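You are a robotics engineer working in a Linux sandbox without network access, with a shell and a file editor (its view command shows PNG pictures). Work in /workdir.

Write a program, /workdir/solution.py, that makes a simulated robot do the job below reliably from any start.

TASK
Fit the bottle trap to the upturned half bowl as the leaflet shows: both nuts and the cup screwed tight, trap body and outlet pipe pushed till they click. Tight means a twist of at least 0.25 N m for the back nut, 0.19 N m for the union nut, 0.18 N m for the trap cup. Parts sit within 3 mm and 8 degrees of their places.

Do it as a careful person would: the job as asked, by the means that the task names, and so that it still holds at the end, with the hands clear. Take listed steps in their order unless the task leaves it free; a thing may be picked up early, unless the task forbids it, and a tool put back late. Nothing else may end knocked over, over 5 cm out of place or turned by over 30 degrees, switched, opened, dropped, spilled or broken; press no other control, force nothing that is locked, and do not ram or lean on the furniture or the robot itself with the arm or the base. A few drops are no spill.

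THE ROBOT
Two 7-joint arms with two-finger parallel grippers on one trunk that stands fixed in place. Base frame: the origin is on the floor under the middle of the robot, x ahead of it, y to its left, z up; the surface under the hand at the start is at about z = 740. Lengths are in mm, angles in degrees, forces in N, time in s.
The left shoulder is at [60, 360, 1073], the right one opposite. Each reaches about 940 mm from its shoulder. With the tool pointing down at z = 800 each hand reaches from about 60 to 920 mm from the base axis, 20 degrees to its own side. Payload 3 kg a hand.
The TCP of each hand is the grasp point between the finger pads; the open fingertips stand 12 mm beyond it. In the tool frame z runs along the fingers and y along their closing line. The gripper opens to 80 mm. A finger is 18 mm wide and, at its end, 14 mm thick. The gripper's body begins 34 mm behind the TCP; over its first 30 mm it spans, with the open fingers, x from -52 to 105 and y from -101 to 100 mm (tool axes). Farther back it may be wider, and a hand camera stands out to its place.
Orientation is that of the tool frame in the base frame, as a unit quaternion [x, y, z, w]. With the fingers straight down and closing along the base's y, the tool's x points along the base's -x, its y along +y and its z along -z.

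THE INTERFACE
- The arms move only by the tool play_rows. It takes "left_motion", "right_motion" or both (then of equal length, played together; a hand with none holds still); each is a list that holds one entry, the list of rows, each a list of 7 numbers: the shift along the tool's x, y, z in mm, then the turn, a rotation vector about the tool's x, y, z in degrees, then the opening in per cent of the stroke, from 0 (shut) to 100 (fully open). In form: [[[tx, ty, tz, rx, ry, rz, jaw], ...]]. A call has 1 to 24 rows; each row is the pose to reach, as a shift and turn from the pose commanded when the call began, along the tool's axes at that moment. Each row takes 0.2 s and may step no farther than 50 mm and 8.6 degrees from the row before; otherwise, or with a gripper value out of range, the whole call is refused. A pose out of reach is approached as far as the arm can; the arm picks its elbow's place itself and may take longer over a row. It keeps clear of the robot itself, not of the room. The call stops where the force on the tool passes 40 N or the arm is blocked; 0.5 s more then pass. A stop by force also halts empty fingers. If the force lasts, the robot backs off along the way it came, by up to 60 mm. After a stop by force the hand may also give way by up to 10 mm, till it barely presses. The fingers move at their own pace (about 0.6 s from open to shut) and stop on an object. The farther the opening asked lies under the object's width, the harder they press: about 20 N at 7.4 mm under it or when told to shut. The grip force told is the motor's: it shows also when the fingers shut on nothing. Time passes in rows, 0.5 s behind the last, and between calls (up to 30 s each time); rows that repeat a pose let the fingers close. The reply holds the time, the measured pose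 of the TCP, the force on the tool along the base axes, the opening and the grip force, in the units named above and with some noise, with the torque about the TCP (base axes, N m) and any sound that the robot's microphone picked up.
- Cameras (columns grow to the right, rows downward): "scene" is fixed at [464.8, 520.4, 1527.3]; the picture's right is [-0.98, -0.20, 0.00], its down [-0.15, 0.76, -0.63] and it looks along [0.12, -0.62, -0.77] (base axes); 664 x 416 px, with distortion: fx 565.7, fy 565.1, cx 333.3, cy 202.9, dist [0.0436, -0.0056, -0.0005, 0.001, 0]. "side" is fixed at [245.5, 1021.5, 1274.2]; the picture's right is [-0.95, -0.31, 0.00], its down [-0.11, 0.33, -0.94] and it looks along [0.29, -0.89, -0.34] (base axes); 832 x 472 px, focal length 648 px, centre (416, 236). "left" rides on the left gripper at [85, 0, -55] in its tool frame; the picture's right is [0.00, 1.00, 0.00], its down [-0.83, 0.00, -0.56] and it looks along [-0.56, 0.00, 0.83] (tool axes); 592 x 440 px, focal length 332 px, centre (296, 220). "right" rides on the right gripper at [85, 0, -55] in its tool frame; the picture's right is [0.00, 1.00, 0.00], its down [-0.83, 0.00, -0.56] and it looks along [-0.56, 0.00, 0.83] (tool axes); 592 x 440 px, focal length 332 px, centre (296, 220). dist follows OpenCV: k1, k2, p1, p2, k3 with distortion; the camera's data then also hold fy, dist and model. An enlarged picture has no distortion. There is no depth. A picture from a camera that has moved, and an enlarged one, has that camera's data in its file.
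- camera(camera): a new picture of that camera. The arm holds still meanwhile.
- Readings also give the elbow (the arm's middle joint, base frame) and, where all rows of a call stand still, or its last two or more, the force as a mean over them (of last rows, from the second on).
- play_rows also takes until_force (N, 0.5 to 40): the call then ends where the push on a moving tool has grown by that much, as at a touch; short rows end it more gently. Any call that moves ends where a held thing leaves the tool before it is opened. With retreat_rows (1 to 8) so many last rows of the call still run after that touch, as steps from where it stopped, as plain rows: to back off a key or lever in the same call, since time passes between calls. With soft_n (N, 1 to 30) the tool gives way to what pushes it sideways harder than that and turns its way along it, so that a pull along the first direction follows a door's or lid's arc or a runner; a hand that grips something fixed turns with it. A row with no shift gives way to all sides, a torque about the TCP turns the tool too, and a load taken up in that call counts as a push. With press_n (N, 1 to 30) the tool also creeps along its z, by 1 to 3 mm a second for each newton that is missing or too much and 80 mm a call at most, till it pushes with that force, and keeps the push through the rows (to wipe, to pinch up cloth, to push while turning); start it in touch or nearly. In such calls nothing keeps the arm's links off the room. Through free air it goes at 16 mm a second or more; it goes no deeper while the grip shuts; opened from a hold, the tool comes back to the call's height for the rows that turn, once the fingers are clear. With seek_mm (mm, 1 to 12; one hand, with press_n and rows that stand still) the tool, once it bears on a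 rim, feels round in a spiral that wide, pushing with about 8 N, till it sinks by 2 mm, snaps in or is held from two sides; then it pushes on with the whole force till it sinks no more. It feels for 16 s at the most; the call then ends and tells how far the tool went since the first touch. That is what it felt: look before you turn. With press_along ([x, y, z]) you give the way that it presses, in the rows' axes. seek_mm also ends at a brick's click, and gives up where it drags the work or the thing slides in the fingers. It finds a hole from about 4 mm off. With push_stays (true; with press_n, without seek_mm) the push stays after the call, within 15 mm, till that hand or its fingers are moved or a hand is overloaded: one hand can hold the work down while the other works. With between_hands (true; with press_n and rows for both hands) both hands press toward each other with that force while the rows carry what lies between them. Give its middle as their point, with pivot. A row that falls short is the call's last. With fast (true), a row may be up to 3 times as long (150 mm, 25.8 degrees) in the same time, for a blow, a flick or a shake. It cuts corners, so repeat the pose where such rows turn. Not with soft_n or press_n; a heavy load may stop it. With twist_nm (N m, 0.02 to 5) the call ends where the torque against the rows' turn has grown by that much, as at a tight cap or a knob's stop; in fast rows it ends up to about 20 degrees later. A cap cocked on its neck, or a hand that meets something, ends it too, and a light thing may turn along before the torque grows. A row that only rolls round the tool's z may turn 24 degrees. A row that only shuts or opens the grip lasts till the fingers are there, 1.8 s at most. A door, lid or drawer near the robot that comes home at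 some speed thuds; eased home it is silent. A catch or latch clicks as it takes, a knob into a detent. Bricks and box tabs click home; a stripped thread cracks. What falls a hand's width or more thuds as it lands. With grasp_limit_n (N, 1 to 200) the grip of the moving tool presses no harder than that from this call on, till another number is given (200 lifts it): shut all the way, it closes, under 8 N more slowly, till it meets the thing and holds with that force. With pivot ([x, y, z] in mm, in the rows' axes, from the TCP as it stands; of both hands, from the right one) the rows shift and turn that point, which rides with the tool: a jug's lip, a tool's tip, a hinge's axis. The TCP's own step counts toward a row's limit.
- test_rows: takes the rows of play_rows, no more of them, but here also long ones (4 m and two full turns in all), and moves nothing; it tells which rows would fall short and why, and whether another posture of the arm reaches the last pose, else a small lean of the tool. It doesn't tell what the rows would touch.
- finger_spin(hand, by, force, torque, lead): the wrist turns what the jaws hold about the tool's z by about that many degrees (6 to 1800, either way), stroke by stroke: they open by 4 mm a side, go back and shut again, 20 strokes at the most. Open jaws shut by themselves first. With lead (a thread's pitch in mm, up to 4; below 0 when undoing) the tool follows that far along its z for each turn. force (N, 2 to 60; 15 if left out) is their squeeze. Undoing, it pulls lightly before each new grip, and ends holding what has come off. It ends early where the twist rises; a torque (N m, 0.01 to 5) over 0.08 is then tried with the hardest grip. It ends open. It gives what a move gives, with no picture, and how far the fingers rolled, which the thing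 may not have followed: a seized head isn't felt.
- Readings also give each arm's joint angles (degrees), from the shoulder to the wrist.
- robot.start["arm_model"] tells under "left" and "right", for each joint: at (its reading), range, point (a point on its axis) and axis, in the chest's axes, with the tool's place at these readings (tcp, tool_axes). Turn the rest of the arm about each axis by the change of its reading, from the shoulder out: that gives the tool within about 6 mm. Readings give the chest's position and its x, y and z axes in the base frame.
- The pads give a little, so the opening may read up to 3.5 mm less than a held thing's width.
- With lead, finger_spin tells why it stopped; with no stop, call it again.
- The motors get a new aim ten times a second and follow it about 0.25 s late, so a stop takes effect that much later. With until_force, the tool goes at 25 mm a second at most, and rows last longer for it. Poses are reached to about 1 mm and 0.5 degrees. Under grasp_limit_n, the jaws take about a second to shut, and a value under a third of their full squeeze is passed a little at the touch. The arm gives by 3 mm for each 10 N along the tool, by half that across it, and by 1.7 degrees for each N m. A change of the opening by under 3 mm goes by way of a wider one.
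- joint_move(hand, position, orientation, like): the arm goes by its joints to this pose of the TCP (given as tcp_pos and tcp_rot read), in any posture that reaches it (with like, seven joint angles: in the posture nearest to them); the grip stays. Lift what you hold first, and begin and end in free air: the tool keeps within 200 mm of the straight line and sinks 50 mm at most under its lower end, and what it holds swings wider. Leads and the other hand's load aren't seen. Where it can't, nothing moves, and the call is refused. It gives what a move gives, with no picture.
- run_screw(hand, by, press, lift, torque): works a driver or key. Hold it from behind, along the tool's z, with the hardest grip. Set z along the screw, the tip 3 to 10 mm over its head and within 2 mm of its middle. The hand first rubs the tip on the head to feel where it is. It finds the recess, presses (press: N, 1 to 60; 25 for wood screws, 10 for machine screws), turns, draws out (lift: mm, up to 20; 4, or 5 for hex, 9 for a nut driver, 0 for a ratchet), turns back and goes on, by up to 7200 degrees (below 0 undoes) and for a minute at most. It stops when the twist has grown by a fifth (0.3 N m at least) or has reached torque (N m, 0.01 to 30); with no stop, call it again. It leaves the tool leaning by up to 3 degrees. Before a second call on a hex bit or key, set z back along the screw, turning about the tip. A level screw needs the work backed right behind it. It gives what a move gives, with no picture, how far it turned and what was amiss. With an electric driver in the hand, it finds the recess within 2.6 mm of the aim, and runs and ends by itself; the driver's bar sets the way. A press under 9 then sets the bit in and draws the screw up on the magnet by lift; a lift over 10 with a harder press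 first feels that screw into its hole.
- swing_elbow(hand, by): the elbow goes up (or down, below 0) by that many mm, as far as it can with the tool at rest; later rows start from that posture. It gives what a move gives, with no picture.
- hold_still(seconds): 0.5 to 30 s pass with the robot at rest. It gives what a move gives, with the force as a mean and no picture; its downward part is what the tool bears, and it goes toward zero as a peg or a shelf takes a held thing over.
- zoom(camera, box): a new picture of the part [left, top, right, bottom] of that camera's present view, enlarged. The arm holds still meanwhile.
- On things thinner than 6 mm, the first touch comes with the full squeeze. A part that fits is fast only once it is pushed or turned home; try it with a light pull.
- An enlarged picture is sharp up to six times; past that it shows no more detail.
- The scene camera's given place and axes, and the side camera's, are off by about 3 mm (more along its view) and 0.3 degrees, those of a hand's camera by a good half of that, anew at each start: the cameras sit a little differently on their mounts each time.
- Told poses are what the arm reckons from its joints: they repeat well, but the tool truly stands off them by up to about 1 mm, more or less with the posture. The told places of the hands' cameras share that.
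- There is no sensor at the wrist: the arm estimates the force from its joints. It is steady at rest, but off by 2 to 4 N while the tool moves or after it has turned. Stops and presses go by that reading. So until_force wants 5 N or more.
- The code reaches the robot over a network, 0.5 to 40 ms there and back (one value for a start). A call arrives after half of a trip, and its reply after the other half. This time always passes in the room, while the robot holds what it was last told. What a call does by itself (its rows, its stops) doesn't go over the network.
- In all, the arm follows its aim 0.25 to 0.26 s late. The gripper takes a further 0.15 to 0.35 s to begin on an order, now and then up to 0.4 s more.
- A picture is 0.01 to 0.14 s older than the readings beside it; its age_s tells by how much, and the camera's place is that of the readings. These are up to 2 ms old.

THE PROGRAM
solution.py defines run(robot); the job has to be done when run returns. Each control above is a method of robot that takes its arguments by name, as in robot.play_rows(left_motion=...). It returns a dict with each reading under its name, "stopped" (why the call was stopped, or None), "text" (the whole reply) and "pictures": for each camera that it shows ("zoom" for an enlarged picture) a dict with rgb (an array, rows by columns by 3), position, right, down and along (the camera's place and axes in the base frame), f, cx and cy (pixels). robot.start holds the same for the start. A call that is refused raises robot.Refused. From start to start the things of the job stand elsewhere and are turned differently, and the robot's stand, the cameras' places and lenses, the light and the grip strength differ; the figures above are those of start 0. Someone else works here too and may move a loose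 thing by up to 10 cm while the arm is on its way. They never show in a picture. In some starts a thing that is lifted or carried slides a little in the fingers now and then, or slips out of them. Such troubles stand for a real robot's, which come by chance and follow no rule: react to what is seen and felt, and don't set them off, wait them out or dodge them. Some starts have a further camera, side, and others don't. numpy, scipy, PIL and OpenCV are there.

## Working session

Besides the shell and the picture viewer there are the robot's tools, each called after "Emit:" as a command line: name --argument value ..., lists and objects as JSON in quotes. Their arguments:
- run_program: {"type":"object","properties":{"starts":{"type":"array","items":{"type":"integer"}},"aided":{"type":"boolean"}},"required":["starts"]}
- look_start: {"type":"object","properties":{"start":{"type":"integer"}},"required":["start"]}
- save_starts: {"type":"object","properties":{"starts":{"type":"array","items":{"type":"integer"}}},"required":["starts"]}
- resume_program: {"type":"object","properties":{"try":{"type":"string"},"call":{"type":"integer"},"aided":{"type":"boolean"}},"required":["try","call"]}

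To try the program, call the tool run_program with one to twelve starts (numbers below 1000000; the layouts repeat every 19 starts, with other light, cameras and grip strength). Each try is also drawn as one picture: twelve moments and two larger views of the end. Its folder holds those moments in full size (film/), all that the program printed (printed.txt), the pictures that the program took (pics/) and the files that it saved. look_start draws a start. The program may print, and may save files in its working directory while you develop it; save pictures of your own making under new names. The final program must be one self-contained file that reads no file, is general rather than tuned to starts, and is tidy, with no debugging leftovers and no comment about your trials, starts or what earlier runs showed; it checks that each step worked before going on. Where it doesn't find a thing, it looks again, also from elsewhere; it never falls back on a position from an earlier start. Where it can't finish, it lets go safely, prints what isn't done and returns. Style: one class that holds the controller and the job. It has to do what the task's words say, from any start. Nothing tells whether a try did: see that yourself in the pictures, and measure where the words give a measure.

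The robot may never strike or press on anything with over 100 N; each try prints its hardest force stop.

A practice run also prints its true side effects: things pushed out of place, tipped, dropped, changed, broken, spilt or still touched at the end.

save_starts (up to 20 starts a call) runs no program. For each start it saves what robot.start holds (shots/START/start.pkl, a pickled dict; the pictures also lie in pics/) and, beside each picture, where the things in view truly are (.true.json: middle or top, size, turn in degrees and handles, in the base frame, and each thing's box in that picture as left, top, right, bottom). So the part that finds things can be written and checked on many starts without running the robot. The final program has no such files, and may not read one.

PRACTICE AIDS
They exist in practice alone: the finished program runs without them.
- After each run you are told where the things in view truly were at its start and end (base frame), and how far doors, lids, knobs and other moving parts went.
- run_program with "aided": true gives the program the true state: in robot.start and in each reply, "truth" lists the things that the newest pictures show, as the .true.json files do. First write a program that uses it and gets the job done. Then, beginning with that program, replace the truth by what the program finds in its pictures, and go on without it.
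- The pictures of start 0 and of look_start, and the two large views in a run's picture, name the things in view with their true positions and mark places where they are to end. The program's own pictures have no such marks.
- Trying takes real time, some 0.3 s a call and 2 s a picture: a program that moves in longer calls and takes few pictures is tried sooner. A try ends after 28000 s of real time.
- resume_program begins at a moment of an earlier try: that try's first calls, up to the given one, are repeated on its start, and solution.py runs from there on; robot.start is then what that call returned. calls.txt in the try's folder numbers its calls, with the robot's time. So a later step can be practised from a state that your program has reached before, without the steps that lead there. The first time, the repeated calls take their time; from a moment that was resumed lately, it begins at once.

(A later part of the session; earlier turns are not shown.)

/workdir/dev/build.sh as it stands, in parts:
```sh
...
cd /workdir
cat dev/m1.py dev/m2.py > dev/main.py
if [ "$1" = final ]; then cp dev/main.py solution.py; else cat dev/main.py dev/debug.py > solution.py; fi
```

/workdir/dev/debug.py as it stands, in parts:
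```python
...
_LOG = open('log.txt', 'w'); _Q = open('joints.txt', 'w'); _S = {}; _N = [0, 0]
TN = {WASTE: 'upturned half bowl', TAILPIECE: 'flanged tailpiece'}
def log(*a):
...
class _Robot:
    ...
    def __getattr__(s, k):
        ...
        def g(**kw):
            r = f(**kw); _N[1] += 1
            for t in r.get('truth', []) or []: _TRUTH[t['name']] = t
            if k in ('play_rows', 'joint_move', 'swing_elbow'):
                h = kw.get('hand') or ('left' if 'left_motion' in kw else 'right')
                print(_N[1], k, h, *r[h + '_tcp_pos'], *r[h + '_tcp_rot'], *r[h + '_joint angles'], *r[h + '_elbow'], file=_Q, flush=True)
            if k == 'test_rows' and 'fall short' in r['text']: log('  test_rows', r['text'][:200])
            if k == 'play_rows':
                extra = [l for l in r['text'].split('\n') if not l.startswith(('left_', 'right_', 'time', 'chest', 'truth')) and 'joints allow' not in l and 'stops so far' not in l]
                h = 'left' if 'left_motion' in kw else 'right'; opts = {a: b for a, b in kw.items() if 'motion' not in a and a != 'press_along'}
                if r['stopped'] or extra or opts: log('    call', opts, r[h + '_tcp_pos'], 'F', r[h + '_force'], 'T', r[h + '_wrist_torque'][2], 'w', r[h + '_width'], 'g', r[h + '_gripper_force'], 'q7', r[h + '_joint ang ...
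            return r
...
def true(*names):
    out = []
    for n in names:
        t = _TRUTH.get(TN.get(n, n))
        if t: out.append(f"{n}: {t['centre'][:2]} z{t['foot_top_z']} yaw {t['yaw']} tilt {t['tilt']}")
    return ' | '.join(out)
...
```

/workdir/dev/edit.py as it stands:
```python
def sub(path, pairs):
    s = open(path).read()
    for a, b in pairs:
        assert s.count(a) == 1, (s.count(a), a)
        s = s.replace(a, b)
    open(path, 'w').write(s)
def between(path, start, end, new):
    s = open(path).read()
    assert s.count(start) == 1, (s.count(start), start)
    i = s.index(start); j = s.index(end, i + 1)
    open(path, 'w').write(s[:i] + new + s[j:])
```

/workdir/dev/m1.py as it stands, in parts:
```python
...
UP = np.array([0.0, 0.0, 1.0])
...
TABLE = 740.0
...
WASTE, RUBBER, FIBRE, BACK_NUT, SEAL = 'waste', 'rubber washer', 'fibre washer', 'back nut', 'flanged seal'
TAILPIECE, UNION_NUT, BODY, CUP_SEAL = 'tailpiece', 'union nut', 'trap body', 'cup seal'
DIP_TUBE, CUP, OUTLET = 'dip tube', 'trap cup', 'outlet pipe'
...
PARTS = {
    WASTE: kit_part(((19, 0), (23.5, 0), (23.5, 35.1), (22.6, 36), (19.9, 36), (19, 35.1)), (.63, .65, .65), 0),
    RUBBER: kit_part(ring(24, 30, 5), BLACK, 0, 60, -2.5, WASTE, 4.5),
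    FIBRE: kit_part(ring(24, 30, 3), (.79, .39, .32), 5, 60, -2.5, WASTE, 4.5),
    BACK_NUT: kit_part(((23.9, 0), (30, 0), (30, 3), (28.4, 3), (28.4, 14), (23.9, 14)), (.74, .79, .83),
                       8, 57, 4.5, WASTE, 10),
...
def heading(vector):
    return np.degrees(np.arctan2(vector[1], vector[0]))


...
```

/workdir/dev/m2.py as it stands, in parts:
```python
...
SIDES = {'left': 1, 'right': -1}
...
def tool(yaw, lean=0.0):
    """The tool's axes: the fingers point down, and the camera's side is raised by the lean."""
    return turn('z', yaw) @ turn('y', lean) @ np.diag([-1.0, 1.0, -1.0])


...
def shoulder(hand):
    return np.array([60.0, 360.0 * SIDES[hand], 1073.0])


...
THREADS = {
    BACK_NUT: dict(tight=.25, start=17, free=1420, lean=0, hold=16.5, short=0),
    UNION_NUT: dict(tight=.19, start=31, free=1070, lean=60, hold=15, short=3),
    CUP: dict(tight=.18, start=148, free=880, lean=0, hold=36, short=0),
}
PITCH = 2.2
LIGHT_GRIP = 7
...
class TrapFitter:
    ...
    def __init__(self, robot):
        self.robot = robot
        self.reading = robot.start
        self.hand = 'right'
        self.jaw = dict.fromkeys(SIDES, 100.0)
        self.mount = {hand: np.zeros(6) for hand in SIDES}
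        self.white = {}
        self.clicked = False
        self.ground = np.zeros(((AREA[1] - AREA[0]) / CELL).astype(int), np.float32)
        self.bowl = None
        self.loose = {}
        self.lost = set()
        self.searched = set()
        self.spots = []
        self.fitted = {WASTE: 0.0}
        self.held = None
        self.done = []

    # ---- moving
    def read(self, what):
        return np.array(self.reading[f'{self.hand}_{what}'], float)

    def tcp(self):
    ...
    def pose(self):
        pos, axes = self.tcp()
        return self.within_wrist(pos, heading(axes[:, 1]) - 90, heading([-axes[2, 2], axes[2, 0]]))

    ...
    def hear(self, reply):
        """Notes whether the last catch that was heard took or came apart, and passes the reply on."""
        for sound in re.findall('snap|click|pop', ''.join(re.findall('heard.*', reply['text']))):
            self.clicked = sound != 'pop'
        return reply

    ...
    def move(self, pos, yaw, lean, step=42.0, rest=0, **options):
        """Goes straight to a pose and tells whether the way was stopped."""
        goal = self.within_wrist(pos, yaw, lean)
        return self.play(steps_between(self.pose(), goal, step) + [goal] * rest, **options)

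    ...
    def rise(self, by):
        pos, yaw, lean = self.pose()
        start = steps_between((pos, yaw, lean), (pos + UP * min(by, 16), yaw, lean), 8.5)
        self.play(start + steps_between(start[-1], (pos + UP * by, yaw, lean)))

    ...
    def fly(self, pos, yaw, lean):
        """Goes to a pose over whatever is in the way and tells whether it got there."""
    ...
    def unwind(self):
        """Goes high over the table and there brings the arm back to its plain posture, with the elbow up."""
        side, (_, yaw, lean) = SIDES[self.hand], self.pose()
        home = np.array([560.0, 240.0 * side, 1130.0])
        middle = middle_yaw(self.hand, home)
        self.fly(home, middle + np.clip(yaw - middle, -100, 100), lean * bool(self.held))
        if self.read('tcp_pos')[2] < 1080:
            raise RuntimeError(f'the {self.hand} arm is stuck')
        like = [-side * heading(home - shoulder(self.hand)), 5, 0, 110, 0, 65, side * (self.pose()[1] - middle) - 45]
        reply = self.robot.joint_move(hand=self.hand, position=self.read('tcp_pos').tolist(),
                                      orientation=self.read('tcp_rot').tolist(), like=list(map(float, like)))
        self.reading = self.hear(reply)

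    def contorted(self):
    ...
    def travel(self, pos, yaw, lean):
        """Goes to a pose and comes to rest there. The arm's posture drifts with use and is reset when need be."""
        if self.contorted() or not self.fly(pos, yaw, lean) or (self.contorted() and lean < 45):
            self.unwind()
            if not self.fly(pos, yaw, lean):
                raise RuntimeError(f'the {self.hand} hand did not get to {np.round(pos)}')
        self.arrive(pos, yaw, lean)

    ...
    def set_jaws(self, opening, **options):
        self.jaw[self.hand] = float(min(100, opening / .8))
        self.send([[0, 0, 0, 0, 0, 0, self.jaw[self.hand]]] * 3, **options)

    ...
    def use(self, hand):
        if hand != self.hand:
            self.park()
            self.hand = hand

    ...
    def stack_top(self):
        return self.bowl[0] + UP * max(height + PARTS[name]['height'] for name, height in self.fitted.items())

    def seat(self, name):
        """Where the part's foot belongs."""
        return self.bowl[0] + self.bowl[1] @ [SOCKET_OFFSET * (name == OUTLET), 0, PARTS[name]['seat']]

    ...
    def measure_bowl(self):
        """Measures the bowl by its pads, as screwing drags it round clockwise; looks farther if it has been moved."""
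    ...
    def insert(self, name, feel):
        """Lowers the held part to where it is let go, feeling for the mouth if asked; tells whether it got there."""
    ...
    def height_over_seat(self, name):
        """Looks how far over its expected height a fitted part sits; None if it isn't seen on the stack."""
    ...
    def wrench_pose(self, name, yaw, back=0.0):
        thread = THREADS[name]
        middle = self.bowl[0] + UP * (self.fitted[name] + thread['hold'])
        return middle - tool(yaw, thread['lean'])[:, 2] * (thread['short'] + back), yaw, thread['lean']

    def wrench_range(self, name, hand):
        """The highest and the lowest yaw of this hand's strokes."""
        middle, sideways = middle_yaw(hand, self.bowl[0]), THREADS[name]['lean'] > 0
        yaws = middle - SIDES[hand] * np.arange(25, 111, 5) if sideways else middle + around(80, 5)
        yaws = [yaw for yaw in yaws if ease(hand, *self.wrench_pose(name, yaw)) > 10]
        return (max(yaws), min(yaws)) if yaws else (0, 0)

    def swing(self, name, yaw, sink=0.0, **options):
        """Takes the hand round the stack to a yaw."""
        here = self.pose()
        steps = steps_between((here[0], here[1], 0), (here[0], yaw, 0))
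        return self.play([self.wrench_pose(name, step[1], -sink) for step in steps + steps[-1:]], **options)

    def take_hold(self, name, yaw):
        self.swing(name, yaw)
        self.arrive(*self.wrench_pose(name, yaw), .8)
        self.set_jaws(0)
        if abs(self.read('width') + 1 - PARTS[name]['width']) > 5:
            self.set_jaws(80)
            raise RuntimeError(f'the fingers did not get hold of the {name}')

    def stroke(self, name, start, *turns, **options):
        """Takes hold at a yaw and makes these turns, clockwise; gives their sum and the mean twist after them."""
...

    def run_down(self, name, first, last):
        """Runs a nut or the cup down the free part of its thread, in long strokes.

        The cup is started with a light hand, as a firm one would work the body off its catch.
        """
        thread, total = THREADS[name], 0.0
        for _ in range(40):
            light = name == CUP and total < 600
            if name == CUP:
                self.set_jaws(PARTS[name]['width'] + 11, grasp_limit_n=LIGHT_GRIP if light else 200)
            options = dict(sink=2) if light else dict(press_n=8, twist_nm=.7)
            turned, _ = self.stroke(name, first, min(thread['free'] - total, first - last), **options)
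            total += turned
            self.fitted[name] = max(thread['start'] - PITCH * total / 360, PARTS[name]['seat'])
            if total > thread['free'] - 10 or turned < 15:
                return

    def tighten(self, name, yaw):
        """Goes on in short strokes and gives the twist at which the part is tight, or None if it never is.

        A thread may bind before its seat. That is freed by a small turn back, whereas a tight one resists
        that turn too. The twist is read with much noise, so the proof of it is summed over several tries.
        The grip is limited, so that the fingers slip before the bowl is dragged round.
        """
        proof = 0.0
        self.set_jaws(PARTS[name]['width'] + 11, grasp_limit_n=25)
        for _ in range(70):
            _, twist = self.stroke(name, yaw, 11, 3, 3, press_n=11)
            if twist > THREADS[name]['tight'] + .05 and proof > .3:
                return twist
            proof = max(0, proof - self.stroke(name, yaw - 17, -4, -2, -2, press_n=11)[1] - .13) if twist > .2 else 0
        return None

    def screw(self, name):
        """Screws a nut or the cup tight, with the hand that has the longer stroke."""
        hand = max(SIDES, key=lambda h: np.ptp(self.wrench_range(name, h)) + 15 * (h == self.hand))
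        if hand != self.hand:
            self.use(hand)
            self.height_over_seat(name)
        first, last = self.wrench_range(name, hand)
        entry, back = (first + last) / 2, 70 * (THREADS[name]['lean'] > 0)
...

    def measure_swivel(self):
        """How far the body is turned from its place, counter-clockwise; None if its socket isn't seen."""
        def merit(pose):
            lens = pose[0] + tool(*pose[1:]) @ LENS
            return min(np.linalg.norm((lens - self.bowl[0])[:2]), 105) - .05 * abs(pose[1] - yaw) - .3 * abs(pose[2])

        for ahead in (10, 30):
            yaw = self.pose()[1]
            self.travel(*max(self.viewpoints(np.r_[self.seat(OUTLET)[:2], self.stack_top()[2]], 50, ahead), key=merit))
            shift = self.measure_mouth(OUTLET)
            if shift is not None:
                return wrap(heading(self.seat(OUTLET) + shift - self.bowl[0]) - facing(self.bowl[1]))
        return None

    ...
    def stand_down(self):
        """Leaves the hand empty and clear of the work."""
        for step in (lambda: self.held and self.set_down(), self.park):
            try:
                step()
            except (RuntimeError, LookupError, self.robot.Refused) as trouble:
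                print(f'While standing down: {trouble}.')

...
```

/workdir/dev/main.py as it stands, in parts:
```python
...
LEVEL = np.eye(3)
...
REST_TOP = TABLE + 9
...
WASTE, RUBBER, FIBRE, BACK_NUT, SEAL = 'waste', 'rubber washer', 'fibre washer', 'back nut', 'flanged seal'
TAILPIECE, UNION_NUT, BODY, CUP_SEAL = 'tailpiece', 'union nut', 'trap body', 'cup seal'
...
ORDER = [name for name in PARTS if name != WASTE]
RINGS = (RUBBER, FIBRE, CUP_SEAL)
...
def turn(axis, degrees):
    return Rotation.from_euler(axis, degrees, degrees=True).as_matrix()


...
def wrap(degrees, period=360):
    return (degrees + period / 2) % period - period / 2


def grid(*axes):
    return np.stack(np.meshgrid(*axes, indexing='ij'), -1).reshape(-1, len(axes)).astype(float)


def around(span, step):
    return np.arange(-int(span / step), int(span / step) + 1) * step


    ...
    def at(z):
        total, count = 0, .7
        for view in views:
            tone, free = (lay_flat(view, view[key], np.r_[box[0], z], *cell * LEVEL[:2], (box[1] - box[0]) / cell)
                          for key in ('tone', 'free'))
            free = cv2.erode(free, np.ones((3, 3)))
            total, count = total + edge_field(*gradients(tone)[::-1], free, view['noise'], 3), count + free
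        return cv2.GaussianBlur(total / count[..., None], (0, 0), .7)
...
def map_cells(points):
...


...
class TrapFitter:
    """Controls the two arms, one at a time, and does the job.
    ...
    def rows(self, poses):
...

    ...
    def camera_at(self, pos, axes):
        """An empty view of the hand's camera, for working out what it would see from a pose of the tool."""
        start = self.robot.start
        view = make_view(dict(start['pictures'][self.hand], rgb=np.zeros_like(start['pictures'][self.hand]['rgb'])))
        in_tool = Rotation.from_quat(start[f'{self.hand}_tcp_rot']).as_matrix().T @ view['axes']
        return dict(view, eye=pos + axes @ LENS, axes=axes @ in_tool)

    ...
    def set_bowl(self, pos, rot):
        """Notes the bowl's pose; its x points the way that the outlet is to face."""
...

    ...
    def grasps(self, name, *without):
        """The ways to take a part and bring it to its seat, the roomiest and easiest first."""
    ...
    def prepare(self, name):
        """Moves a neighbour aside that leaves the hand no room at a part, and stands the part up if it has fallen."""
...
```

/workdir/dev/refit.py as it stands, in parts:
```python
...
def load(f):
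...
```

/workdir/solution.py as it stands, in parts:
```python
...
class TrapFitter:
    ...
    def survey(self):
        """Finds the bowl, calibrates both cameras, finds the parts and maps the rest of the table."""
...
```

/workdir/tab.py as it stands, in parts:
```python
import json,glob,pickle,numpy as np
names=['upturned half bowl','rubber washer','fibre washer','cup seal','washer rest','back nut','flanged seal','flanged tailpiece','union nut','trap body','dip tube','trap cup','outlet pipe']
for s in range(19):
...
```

```bash
cd /workdir; cp dev/m2.py dev/m2_050.bak; cat dev/build.sh; cat dev/edit.py; python3 - <<'EOF'
import sys; sys.path.insert(0,'dev')
from edit import sub, between
P='dev/m2.py'
sub(P,[
("""    BACK_NUT: dict(tight=.25, start=17, free=1420, lean=0, hold=16.5, short=0),
    UNION_NUT: dict(tight=.19, start=31, free=1070, lean=60, hold=15, short=3),
    CUP: dict(tight=.18, start=148, free=880, lean=0, hold=36, short=0),
""","""    BACK_NUT: dict(tight=.25, proof=.2, start=17, free=1420, lean=0, hold=16.5, short=0),
    UNION_NUT: dict(tight=.19, proof=.4, start=31, free=1070, lean=60, hold=15, short=3),
    CUP: dict(tight=.18, proof=.2, start=148, free=880, lean=0, hold=36, short=0),
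"""),
("""        self.held = None
        self.done = []
""","""        self.turned = dict.fromkeys(THREADS, 0.0)
        self.held = None
        self.done = []
"""),
("""        return np.array(self.reading[f'{self.hand}_{what}'], float)
""","""        return np.array(self.reading[f'{self.hand}_{what}'], float)[()]
"""),
("""        self.fly(home, middle + np.clip(yaw - middle, -100, 100), lean * bool(self.held))
        if self.read('tcp_pos')[2] < 1080:
            raise RuntimeError(f'the {self.hand} arm is stuck')
        like = [-side * heading(home - shoulder(self.hand)), 5, 0, 110, 0, 65, side * (self.pose()[1] - middle) - 45]
        reply = self.robot.joint_move(hand=self.hand, position=self.read('tcp_pos').tolist(),
                                      orientation=self.read('tcp_rot').tolist(), like=list(map(float, like)))
        self.reading = self.hear(reply)
""","""        yaw, lean = middle + np.clip(yaw - middle, -100, 100), lean * bool(self.held)
        if not self.fly(home, yaw, lean) and self.read('tcp_pos')[2] < 1080:
            self.reading = self.hear(self.robot.swing_elbow(hand=self.hand, by=100))
            self.rise(home[2] - self.read('tcp_pos')[2])
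            self.fly(home, yaw, lean)
        if self.read('tcp_pos')[2] < TABLE + 190 + 100 * bool(self.held):
            raise RuntimeError(f'the {self.hand} arm is stuck')
        like = [-side * heading(home - shoulder(self.hand)), 5, 0, 110, 0, 65, side * (yaw - middle) - 45]
        reply = self.robot.joint_move(hand=self.hand, position=home.tolist(), like=list(map(float, like)),
                                      orientation=Rotation.from_matrix(tool(yaw, lean)).as_quat().tolist())
        self.reading = self.hear(reply)
"""),
])
between(P,"    def run_down(self","    def measure_swivel(self",'''    def run_down(self, name, first, last):
        """Runs a nut or the cup down the free part of its thread in long strokes; tells whether that is done.

        The cup is started with a light hand, as a firm one would work the body off its catch. Strokes from the
        side wind the arm up, so only a few of them are made at a time.
        """
        thread, width = THREADS[name], PARTS[name]['width']
        for _ in range(7 if thread['lean'] else 30):
            left = thread['free'] - self.turned[name]
            if left < 10:
                return True
            light = name == CUP and self.turned[name] < 600
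            if name == CUP:
                self.set_jaws(width + 11, grasp_limit_n=LIGHT_GRIP if light else 200)
            options = dict(sink=2) if light else dict(press_n=8, twist_nm=.7)
            turned, _ = self.stroke(name, first, min(left, first - last), **options)
            self.turned[name] += turned
            self.fitted[name] = max(thread['start'] - PITCH * self.turned[name] / 360, PARTS[name]['seat'])
            if turned < 15:
                return True
        return thread['free'] - self.turned[name] < 10

    def tighten(self, name, yaw, across):
        """Goes on in short strokes and gives the twist at which the part is tight.

        A thread may bind before its seat. That is freed by a small turn back, whereas a tight one resists
        that turn too. The twist is read with much noise, so the proof of it is summed over several tries.
        A part that resists creeps out from between the fingers, and a grip from across centres it again.
        """
        thread, opening, proof = THREADS[name], PARTS[name]['width'] + 11, 0.0
        self.set_jaws(opening, grasp_limit_n=200)
        for _ in range(60):
            _, twist = self.stroke(name, yaw, 11, 3, 3, press_n=11)
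            if twist > thread['tight'] + .05 and proof > thread['proof']:
                return twist
            if twist > .2:
                _, back = self.stroke(name, yaw - 17, -4, -2, -2, press_n=11)
                proof = max(0, proof + min(-back - .17, .15))
            else:
                proof = max(0, proof - .2)
            if proof > 0:
                self.take_hold(name, across)
                self.set_jaws(opening)
        raise RuntimeError(f'the {name} did not come tight')

    def work_thread(self, name):
        """One spell of screwing; gives the twist if the part has come tight in it."""
        first, last = self.wrench_range(name, self.hand)
        entry, back = (first + last) / 2, 70 * (THREADS[name]['lean'] > 0)
        self.jaw[self.hand] = (PARTS[name]['width'] + 11) / .8
        if back:
            self.unwind()
            self.travel(self.wrench_pose(name, entry, back)[0] + 130 * UP, entry, 0)
        self.travel(*self.wrench_pose(name, entry, back))
        self.move(*self.wrench_pose(name, entry), step=15)
        try:
            if self.run_down(name, first, last):
                return self.tighten(name, entry + 10, last)
            self.swing(name, entry)
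            return None
        finally:
            self.move(*self.wrench_pose(name, self.pose()[1], back), step=15, grasp_limit_n=200)
            self.rise(self.stack_top()[2] + 40 - self.read('tcp_pos')[2])

    def screw(self, name):
        """Screws a nut or the cup tight, with the hand that has the longer stroke; looks again after a setback."""
        hand = max(SIDES, key=lambda h: np.ptp(self.wrench_range(name, h)) + 15 * (h == self.hand))
        if hand != self.hand:
            self.use(hand)
            self.height_over_seat(name)
        setbacks = 0
        for _ in range(9):
            try:
                twist = self.work_thread(name)
            except (RuntimeError, self.robot.Refused) as trouble:
                setbacks += 1
                if setbacks > 2:
                    raise
                print(f'Trying again: {trouble}.')
                self.unwind()
                self.measure_bowl()
                self.height_over_seat(name)
                continue
            if twist:
                self.fitted[name] = PARTS[name]['seat']
                return print(f'The {name} is tight at {twist:.2f} N m.')
        raise RuntimeError(f'the {name} could not be run down its thread')

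''')
sub(P,[
("""            except (RuntimeError, LookupError, self.robot.Refused) as trouble:
                print(f'While standing down""","""            except Exception as trouble:
                print(f'While standing down"""),
("""        except (RuntimeError, LookupError, self.robot.Refused) as trouble:
            print(f'Stopped""","""        except Exception as trouble:
            print(f'Stopped"""),
])
EOF
grep -n "def run_down" -B3 dev/m2.py; grep -n "def measure_swivel" -B4 dev/m2.py; sed -n 1,60p dev/t_fall.py; ls shots | tr '\n' ' '; grep -l swing_elbow dev/*.py; sed -n 1,110p dev/m1.py
```

```text
#!/bin/bash
cd /workdir
cat dev/m1.py dev/m2.py > dev/main.py
if [ "$1" = final ]; then cp dev/main.py solution.py; else cat dev/main.py dev/debug.py > solution.py; fi
def sub(path, pairs):
    s = open(path).read()
    for a, b in pairs:
        assert s.count(a) == 1, (s.count(a), a)
        s = s.replace(a, b)
    open(path, 'w').write(s)
def between(path, start, end, new):
    s = open(path).read()
    assert s.count(start) == 1, (s.count(start), start)
    i = s.index(start); j = s.index(end, i + 1)
    open(path, 'w').write(s[:i] + new + s[j:])
895-        self.set_jaws(PARTS[name]['width'] + 11)
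896-        return turned, np.mean(twists) - self.read('wrist_torque')[2]
897-
898:    def run_down(self, name, first, last):
982-                self.fitted[name] = PARTS[name]['seat']
983-                return print(f'The {name} is tight at {twist:.2f} N m.')
984-        raise RuntimeError(f'the {name} could not be run down its thread')
985-
986:    def measure_swivel(self):
import sys, json, glob, pickle, time, numpy as np
sys.path.insert(0,'/workdir/dev')
import main
from main import *
from refit import draw
from PIL import Image
def fitter(run, tag):
    class R: start={}
    s=TrapFitter(R()); s.__dict__.update(pickle.load(open(glob.glob(f'/workdir/runs/{run}/state_*{tag}*.pkl')[-1],'rb')))
    s.reading={f'{h}_width':80 for h in SIDES}
    return s
def pic(s, f):
    j=json.load(open(f[:-3]+'json')); hand='left' if 'left' in f else 'right'
    v=make_view(dict(j, rgb=np.array(Image.open(f).convert('RGB'))))
    cam=np.array([[0,1,0],[-.829,0,-.559],[-.559,0,.829]]).T
    axes=v['axes']@cam.T; pos=v['eye']-axes@LENS
    v=s.mounted(dict(v,hand=hand,told=(v['eye'],v['axes'])))
    return s.mask_hand(v,pos,axes)
_l=main.lying
def lying(name,views,spot):
    r=_l(name,views,spot); print('  lying',spot,[(round(float(m),2),p.round(),round(facing(R))) for m,p,R in r[:3]]); return r
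main.lying=lying
_s=main.standing
def standing(name,*a,**k):
    r=_s(name,*a,**k); print('  standing',[(round(float(m),2),p.round()) for m,p,R in r[:3]]); return r
main.standing=standing
if __name__=='__main__':
    ims=[]
    for run,tag,name,nums in (('044_start59','union',BODY,range(816,823)),('027_start0','seal',TAILPIECE,range(548,555)),('027_start0','seal',TAILPIECE,range(556,600))):
        s=fitter(run,tag); mid=s.loose.pop(name)[0]
        if nums[0]==548: mid=np.array([700,0,740.])
        views=[pic(s,f) for f in sorted(glob.glob(f'/workdir/runs/{run}/pics/*t.png')) if int(f.split('/')[-1].split('_')[0]) in nums]
        t=time.time(); s.find_again(name,views,mid[:2]+[[-190,-190],[190,190]] if len(views)<9 else AREA); print(name,len(views),round(time.time()-t),'s',s.loose.get(name,[None])[0])
        if name in s.loose:
            p,R=s.loose[name]; v=nearest_showing(views,p+circle(30,12))[0]; ims.append(draw(model_of(name),v,dict(pos=p,rot=R)))
            print(holds(name,p,R)); print([(round(w[0]),*w[1:]) for w in s.grasps(name)[:6]])
    out=Image.new('RGB',(592*len(ims),440))
    for i,im in enumerate(ims): out.paste(im,(592*i,0))
    out.save('/workdir/dev/v.png')
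0 1 10 11 12 13 14 15 16 17 18 2 3 4 5 6 7 8 9 dev/debug.py
dev/m2.py
"""Fits the bottle trap to the upturned half bowl, in the order of its leaflet.

The hand cameras survey the table. Parts are found and measured by fitting the edges of their
drawn shapes to the pictures; everything else goes into a height map that the hands keep clear of.
Lengths are in mm and angles in degrees. A part's pose is the middle of its foot and its axes.
"""
import functools
import itertools
import re

import cv2
import numpy as np
from scipy import ndimage
from scipy.optimize import least_squares
from scipy.spatial.transform import Rotation

UP = np.array([0.0, 0.0, 1.0])
LEVEL = np.eye(3)
TABLE = 740.0
REST_TOP = TABLE + 9
BOWL_TOP = TABLE + 70
AREA = np.array([[280.0, -640.0], [1120.0, 520.0]])
CELL = 4.0


# ---------------------------------------------------------------- the kit

def ring(inner, outer, height):
    return (inner, 0), (outer, 0), (outer, height), (inner, height)


def tube(inner, outer, height):
    return (inner, 0), (outer - .8, 0), (outer, .8), (outer, height - .8), (outer - .8, height), (inner, height)


def torus(radius, half):
    return tuple((radius + half * np.cos(a), half + half * np.sin(a)) for a in np.radians(np.arange(-75, 285, 30)))


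def kit_part(outline, colour, seat, width=0, tips=0, onto=None, drop=0.0, socket=None):
    """A turned part, drawn as an outline of (radius, height) corners.

    colour: its share of white in red, green and blue. seat: the height of its foot over the bowl's
    top when fitted. width, tips: its width between the fingers, and the fingertips' height over its
    foot. onto: the part that it is aimed at. drop: how far over its seat it is let go.
    """
    pieces = [(0, 0, outline)] + ([(SOCKET_OFFSET, 0, socket)] if socket else [])
    return dict(pieces=pieces, colour=np.array(colour), seat=seat, width=width, tips=tips, onto=onto, drop=drop,
                height=max(z for _, z in outline), radius=max(r for r, _ in outline))


SOCKET_OFFSET = 57
WASTE, RUBBER, FIBRE, BACK_NUT, SEAL = 'waste', 'rubber washer', 'fibre washer', 'back nut', 'flanged seal'
TAILPIECE, UNION_NUT, BODY, CUP_SEAL = 'tailpiece', 'union nut', 'trap body', 'cup seal'
DIP_TUBE, CUP, OUTLET = 'dip tube', 'trap cup', 'outlet pipe'
WHITE, BLACK = (.9, .92, .92), (.24, .25, .25)
PARTS = {
    WASTE: kit_part(((19, 0), (23.5, 0), (23.5, 35.1), (22.6, 36), (19.9, 36), (19, 35.1)), (.63, .65, .65), 0),
    RUBBER: kit_part(ring(24, 30, 5), BLACK, 0, 60, -2.5, WASTE, 4.5),
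    FIBRE: kit_part(ring(24, 30, 3), (.79, .39, .32), 5, 60, -2.5, WASTE, 4.5),
    BACK_NUT: kit_part(((23.9, 0), (30, 0), (30, 3), (28.4, 3), (28.4, 14), (23.9, 14)), (.74, .79, .83),
                       8, 57, 4.5, WASTE, 10),
    SEAL: kit_part(((13, 0), (17.7, 0), (18.5, .8), (18.5, 9), (22.4, 9), (22.4, 11), (15.5, 11), (15.5, 16),
                    (14.6, 16.9), (13, 16.9)), (.36, .6, .96), 27, 45, 7, WASTE, 2.5),
    TAILPIECE: kit_part(((16, 0), (22.4, 0), (22.4, 2), (19, 2), (19, 61.2), (18.2, 62), (16, 62)),
                        WHITE, 38, 38, 40, SEAL, .5),
    UNION_NUT: kit_part(((24, 0), (28.1, 0), (28.1, 21.2), (19.5, 21.2), (19.5, 17.8), (24, 17.8)),
                        (1.05, 1.07, 1.07), 24, 56, 11, TAILPIECE, 23),
    BODY: kit_part(((19.4, 0), (24.2, 0), (24.2, 25), (28.5, 25), (28.5, 62.3), (25.1, 62.3), (25.1, 74.7),
                    (21.9, 74.7), (21.9, 60.3), (24, 60.3), (24, 30), (19.4, 24)), WHITE, 76.2, 57, 45, TAILPIECE,
                   socket=((0, 24), (10, 26), (16, 32), (18.7, 38), (19.2, 57), (19.2, 73), (17.2, 73),
                           (16.35, 72.2), (16.35, 57), (0, 57))),
    CUP_SEAL: kit_part(torus(26.8, 1.55), (.35, .58, .37), 138.5, 57, -2.5, BODY, 4),
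    DIP_TUBE: kit_part(tube(15, 18, 68), (.55, .58, .6), 104.5, 36, 56, BODY, .5),
    CUP: kit_part(((25.7, 0), (29.2, 0), (29.2, 14), (28.4, 14), (28.4, 40.2), (27.3, 44), (0, 47), (0, 43),
                   (25.7, 40)), (1.15, 1.18, 1.18), 141.5, 57, 28, BODY, 7),
    OUTLET: kit_part(tube(13.5, 16, 75), BLACK, 133, 32, 55, BODY),
}
ORDER = [name for name in PARTS if name != WASTE]
RINGS = (RUBBER, FIBRE, CUP_SEAL)
FALLEN_TILTS = {TAILPIECE: 93.3, BODY: 32, DIP_TUBE: 90, CUP: 91.5, OUTLET: 90}
PADS = [np.array([(-36, s * 52, .5), (36, s * 52, .5), (36, s * 96, .5), (-36, s * 96, .5)]) for s in (-1, 1)]


def model_of(name):
    """What is drawn for a part: its pieces, what else may hide them, and flat marks."""
    return dict(pieces=PARTS[name]['pieces'], blockers=[], marks=PADS if name == WASTE else [])


def middles(name, pos, rot):
    """The middles of the ends of a part's pieces."""
    return [pos + rot @ [x0, 0, z] for x0, _, _ in PARTS[name]['pieces'] for z in (0, PARTS[name]['height'])]


# ---------------------------------------------------------------- geometry

def turn(axis, degrees):
    return Rotation.from_euler(axis, degrees, degrees=True).as_matrix()


def heading(vector):
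    return np.degrees(np.arctan2(vector[1], vector[0]))


def tilt(rot):
    return np.degrees(np.arccos(np.clip(rot[2, 2], -1, 1)))


def has_fallen(rot):
    return tilt(rot) > 10
```

```bash
cd /workdir; dev/build.sh final; awk 'length>120' solution.py; ls shots/14 shots/14/pics; python3 - <<'EOF'
import json
for t in json.load(open('/workdir/shots/14/pics/000_scene.true.json'))[:30] if isinstance(json.load(open('/workdir/shots/14/pics/000_scene.true.json')),list) else json.load(open('/workdir/shots/14/pics/000_scene.true.json')).items(): print(str(t)[:260])
EOF
python3 - <<'EOF'
import pickle,glob,numpy as np
for s in (50,51,54,57,59):
    st=pickle.load(open(glob.glob(f'/workdir/runs/044_start{s}/state_*survey.pkl')[0],'rb'))
    print(s,{k:(p.round().tolist(),round(float(np.degrees(np.arctan2(R[1,0],R[0,0]))))) for k,(p,R) in st['loose'].items() if 'washer' in k or 'cup seal' in k})
EOF
```

```text
shots/14:
pics
start.pkl

shots/14/pics:
000_left.json
000_left.png
000_left.true.json
000_right.json
000_right.png
000_right.true.json
000_scene.json
000_scene.png
000_scene.true.json
000_side.json
000_side.png
000_side.true.json
('time_s', 0.0)
('things', [{'name': 'upturned half bowl', 'centre': [723.0, -170.0, 793.0], 'size': [174.0, 274.0, 106.0], 'yaw': -89.0, 'tilt': 0, 'foot_top_z': [740.0, 846.0], 'box': [211, 180, 349, 270]}, {'name': 'rubber washer', 'centre': [654.0, 42.0, 751.0], 'size': [
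50 {'fibre washer': ([629.0, 158.0, 749.0], 3), 'rubber washer': ([540.0, 155.0, 749.0], 2), 'cup seal': ([719.0, 160.0, 749.0], 2)}
51 {'fibre washer': ([613.0, 235.0, 749.0], 7), 'rubber washer': ([524.0, 224.0, 749.0], 8), 'cup seal': ([703.0, 246.0, 749.0], 8)}
54 {'fibre washer': ([670.0, 202.0, 749.0], 1), 'rubber washer': ([580.0, 200.0, 749.0], 1), 'cup seal': ([759.0, 204.0, 749.0], 2)}
57 {'fibre washer': ([720.0, 92.0, 749.0], 174), 'cup seal': ([809.0, 80.0, 749.0], 173), 'rubber washer': ([631.0, 104.0, 749.0], 173)}
59 {'fibre washer': ([669.0, 202.0, 749.0], 177), 'rubber washer': ([579.0, 205.0, 749.0], 177), 'cup seal': ([759.0, 200.0, 749.0], 179)}
```

View /workdir/runs/050_start109/film.png

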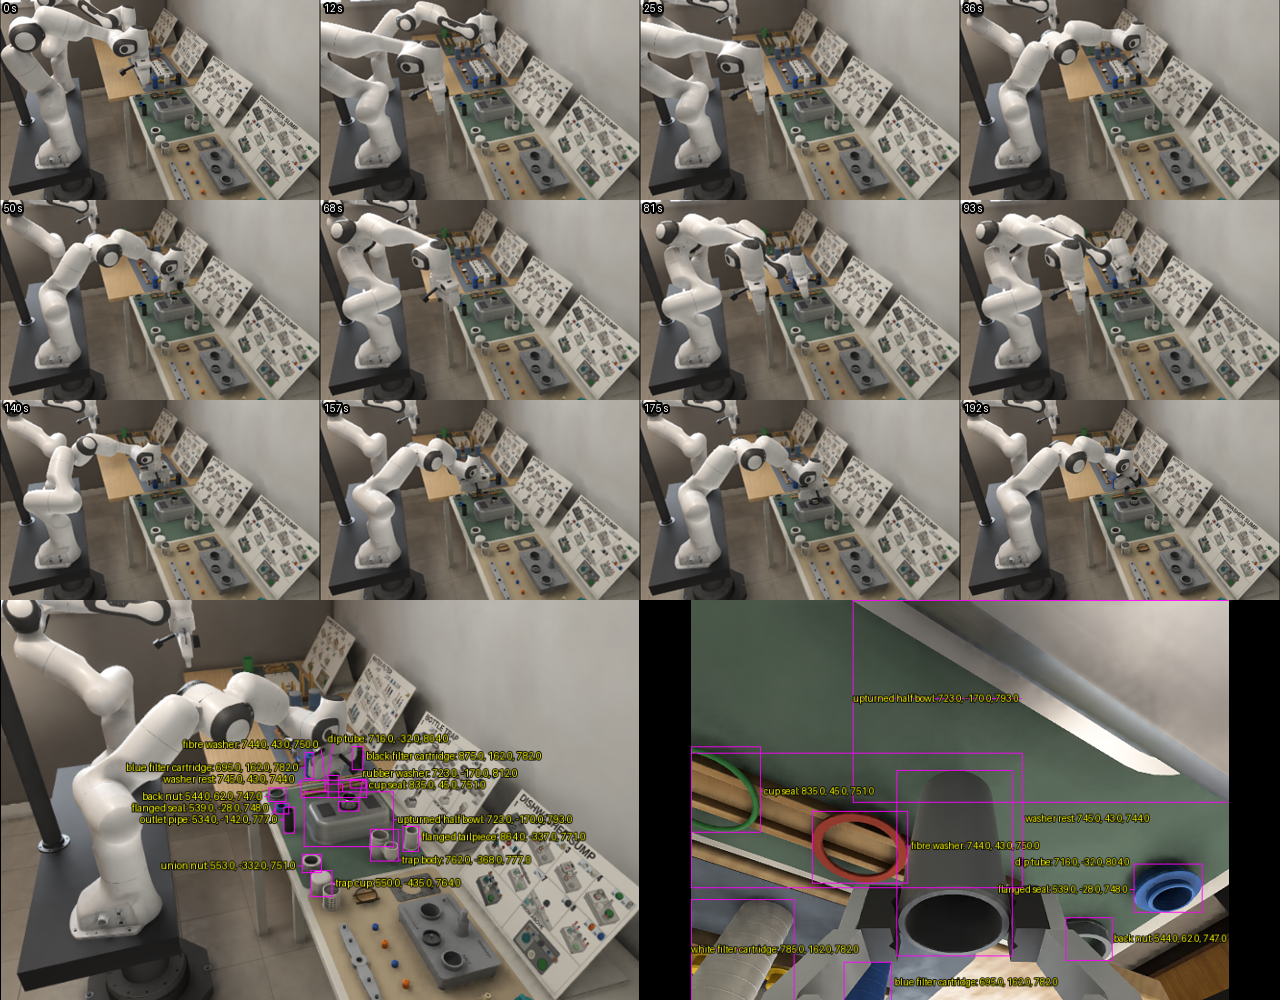

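```bash
cd /workdir; cat > dev/t_mock.py <<'EOF'
import sys, json, glob, pickle, time, numpy as np
sys.path.insert(0,'/workdir/dev')
import main
from main import *
TN={'upturned half bowl':WASTE,'flanged tailpiece':TAILPIECE}
class Mock:
    class Refused(Exception): pass
    def __init__(s,start):
        s.start=start; s.r={k:v for k,v in start.items() if k!='pictures'}; s.r['text']=''; s.r['stopped']=None; s.obj=None; s.n=0
    def play_rows(s,left_motion=None,right_motion=None,**k):
        h='left' if left_motion else 'right'; rows=(left_motion or right_motion)[0]; s.n+=1
        assert len(rows)<=24
        R=np.array([[0]*7]+rows); assert np.linalg.norm(np.diff(R[:,:3],axis=0),axis=1).max()<50.01
        A=Rotation.from_quat(s.r[h+'_tcp_rot']); r=rows[-1]
        s.r=dict(s.r); s.r[h+'_tcp_pos']=(np.array(s.r[h+'_tcp_pos'])+A.apply(r[:3])).tolist()
        s.r[h+'_tcp_rot']=(A*Rotation.from_rotvec(r[3:6],True)).as_quat().tolist()
        s.r[h+'_width']=float(r[6]*.8 if r[6] else s.obj-1); s.r[h+'_gripper_force']=0. if r[6] else 20.
        s.r[h+'_wrist_torque']=[0,0,s.tw(r) if r[6]==0 else 0]
        return s.r
    def tw(s,r): return 0
    def test_rows(s,**k): return dict(text='')
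    def joint_move(s,hand,position,orientation,like):
        s.r=dict(s.r); s.r[hand+'_tcp_pos']=position; s.r[hand+'_tcp_rot']=orientation; return s.r
def make(n,moved={}):
    st=pickle.load(open(f'/workdir/shots/{n}/start.pkl','rb')); T={}
    for f in glob.glob(f'/workdir/shots/{n}/pics/*.true.json'):
        for t in json.load(open(f))['things']: T[TN.get(t['name'],t['name'])]=t
    s=TrapFitter(Mock(st))
    s.set_bowl(np.array(T[WASTE]['centre']),turn('z',wrap(T[WASTE]['yaw']+90,180)-90))
    for k,t in T.items():
        c=np.array(t['centre'],float)
        if k in moved: c[:2]=moved[k]
        if k in RINGS: s.loose[k]=np.r_[c[:2],REST_TOP],turn('z',T['washer rest']['yaw']+90*(T['washer rest']['size'][1]>T['washer rest']['size'][0]))
        elif k==BODY: R=turn('z',t['yaw']); s.loose[k]=np.r_[c[:2],TABLE]-R@[23.8,0,0],R
        elif k in ORDER: s.loose[k]=np.r_[c[:2],TABLE],LEVEL
        elif k!=WASTE and k!='washer rest' and 'size' in t and max(t['size'][:2])<400 and t.get('foot_top_z',[0,0])[1]>TABLE+8:
            P=c+grid(around(t['size'][0]/2,2),around(t['size'][1]/2,2),[0])@turn('z',t['yaw']).T
            np.maximum.at(s.ground,map_cells(P),np.float32(t['foot_top_z'][1]))
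    P=[p for k,(p,_) in s.loose.items() if k not in RINGS]; s.spots=[(a+b)/2 for a,b in itertools.combinations_with_replacement(P,2)]
    s.look=lambda *a,**k:None; s.check_neighbours=lambda n:None; s.measure_held=lambda:None
    pk=s.pick
    def pick(name,attempt=0):
        s.robot.obj=PARTS[name]['width']; pk(name,attempt); print('   pick',name,s.hand,np.round(s.pose()[0]),np.round(s.pose()[1:]))
    s.pick=pick
    return s
main.locate=lambda model,view,pos,rot,*a:dict(pos=pos,rot=rot,score=1,seen=1)
main.likeness=lambda *a:1; main.colour_of=lambda *a:0
if __name__=='__main__':
    for n in map(int,sys.argv[1:]):
        s=make(n); t=time.time(); print('layout',n,s.bowl[0],[k for k in ORDER if k not in s.loose],{k:p[:2].round().tolist() for k,(p,_) in s.loose.items()} if n==14 else '')
        out=[]
        for name in ORDER:
            if name not in s.loose: continue
            try:
                before=dict(s.loose); s.prepare(name)
                for k in before:
                    if np.linalg.norm(before[k][0]-s.loose[k][0])>1: print('   moved',k,before[k][0],'->',s.loose[k][0].round(),'for',name)
                w=s.grasps(name); out.append(f'{round(w[0][0])}' if w else 'NONE')
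            except Exception as e: print('   ERR',name,repr(e)); s.held=None; out.append('ERR')
            s.loose.pop(name,None); s.fitted[name]=PARTS[name]['seat']
        print('  ',out,round(time.time()-t),'s',flush=True)
EOF
(timeout 170 python3 dev/t_mock.py 14 0 1 2 3 4 5 6 7 8 > /tmp/a.txt 2>&1 &  timeout 170 python3 dev/t_mock.py 9 10 11 12 13 15 16 17 18 > /tmp/b.txt 2>&1; wait); cat /tmp/a.txt /tmp/b.txt
```

```text
Traceback (most recent call last):
  File "/workdir/dev/t_mock.py", line 50, in <module>
    s=make(n); t=time.time(); print('layout',n,s.bowl[0],[k for k in ORDER if k not in s.loose],{k:p[:2].round().tolist() for k,(p,_) in s.loose.items()} if n==14 else '')
  File "/workdir/dev/t_mock.py", line 33, in make
    if k in RINGS: s.loose[k]=np.r_[c[:2],REST_TOP],turn('z',T['washer rest']['yaw']+90*(T['washer rest']['size'][1]>T['washer rest']['size'][0]))
                                                             ~^^^^^^^^^^^^^^^
KeyError: 'washer rest'
layout 9 [631. -26. 810.] [] 
   ['1', '33', '0', '8', '10', '8', '46', '19', '0', '1', '0'] 21 s
Traceback (most recent call last):
  File "/workdir/dev/t_mock.py", line 50, in <module>
    s=make(n); t=time.time(); print('layout',n,s.bowl[0],[k for k in ORDER if k not in s.loose],{k:p[:2].round().tolist() for k,(p,_) in s.loose.items()} if n==14 else '')
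  File "/workdir/dev/t_mock.py", line 33, in make
    if k in RINGS: s.loose[k]=np.r_[c[:2],REST_TOP],turn('z',T['washer rest']['yaw']+90*(T['washer rest']['size'][1]>T['washer rest']['size'][0]))
                                                             ~^^^^^^^^^^^^^^^
KeyError: 'washer rest'
```

```bash
cd /workdir; python3 - <<'EOF'
import sys; sys.path.insert(0,'dev')
from edit import sub
sub('dev/t_mock.py',[("turn('z',T['washer rest']['yaw']+90*(T['washer rest']['size'][1]>T['washer rest']['size'][0]))","turn('z',heading(np.subtract(*[T[r]['centre'] for r in RINGS if r in T][:2])) if sum(r in T for r in RINGS)>1 else 0)")])
EOF
(OMP_NUM_THREADS=1 timeout 100 python3 dev/t_mock.py 14 10 11 > /tmp/a.txt 2>&1 &  OMP_NUM_THREADS=1 timeout 100 python3 dev/t_mock.py 15 16 17 18 > /tmp/b.txt 2>&1; wait); cat /tmp/a.txt /tmp/b.txt
```

```text
layout 14 [ 723. -170.  810.] [] {'rubber washer': [654.0, 42.0], 'fibre washer': [744.0, 43.0], 'flanged seal': [539.0, -28.0], 'tailpiece': [864.0, -337.0], 'dip tube': [716.0, -32.0], 'cup seal': [834.0, 45.0], 'back nut': [544.0, 62.0], 'union nut': [553.0, -332.0], 'trap body': [757.0, -345.0], 'trap cup': [550.0, -435.0], 'outlet pipe': [534.0, -142.0]}
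   ['0', '83', '0', '2', '24', '0', '1', '84', '0', '1', '0'] 35 s
layout 10 [650.  61. 810.] [] 
   ['49', '9', '0', '24', '0', '1', '1', '27', '0', '8', '0'] 45 s
layout 15 [ 622. -165.  810.] [] 
   ['0', '0', '1', '16', '13', '4', '1', '17', '0', '0', '0'] 37 s
layout 16 [610. -15. 810.] [] 
   ['10', '33', '0', '17', '14', '18', '34', '9', '0', '0', '8'] 42 s
```

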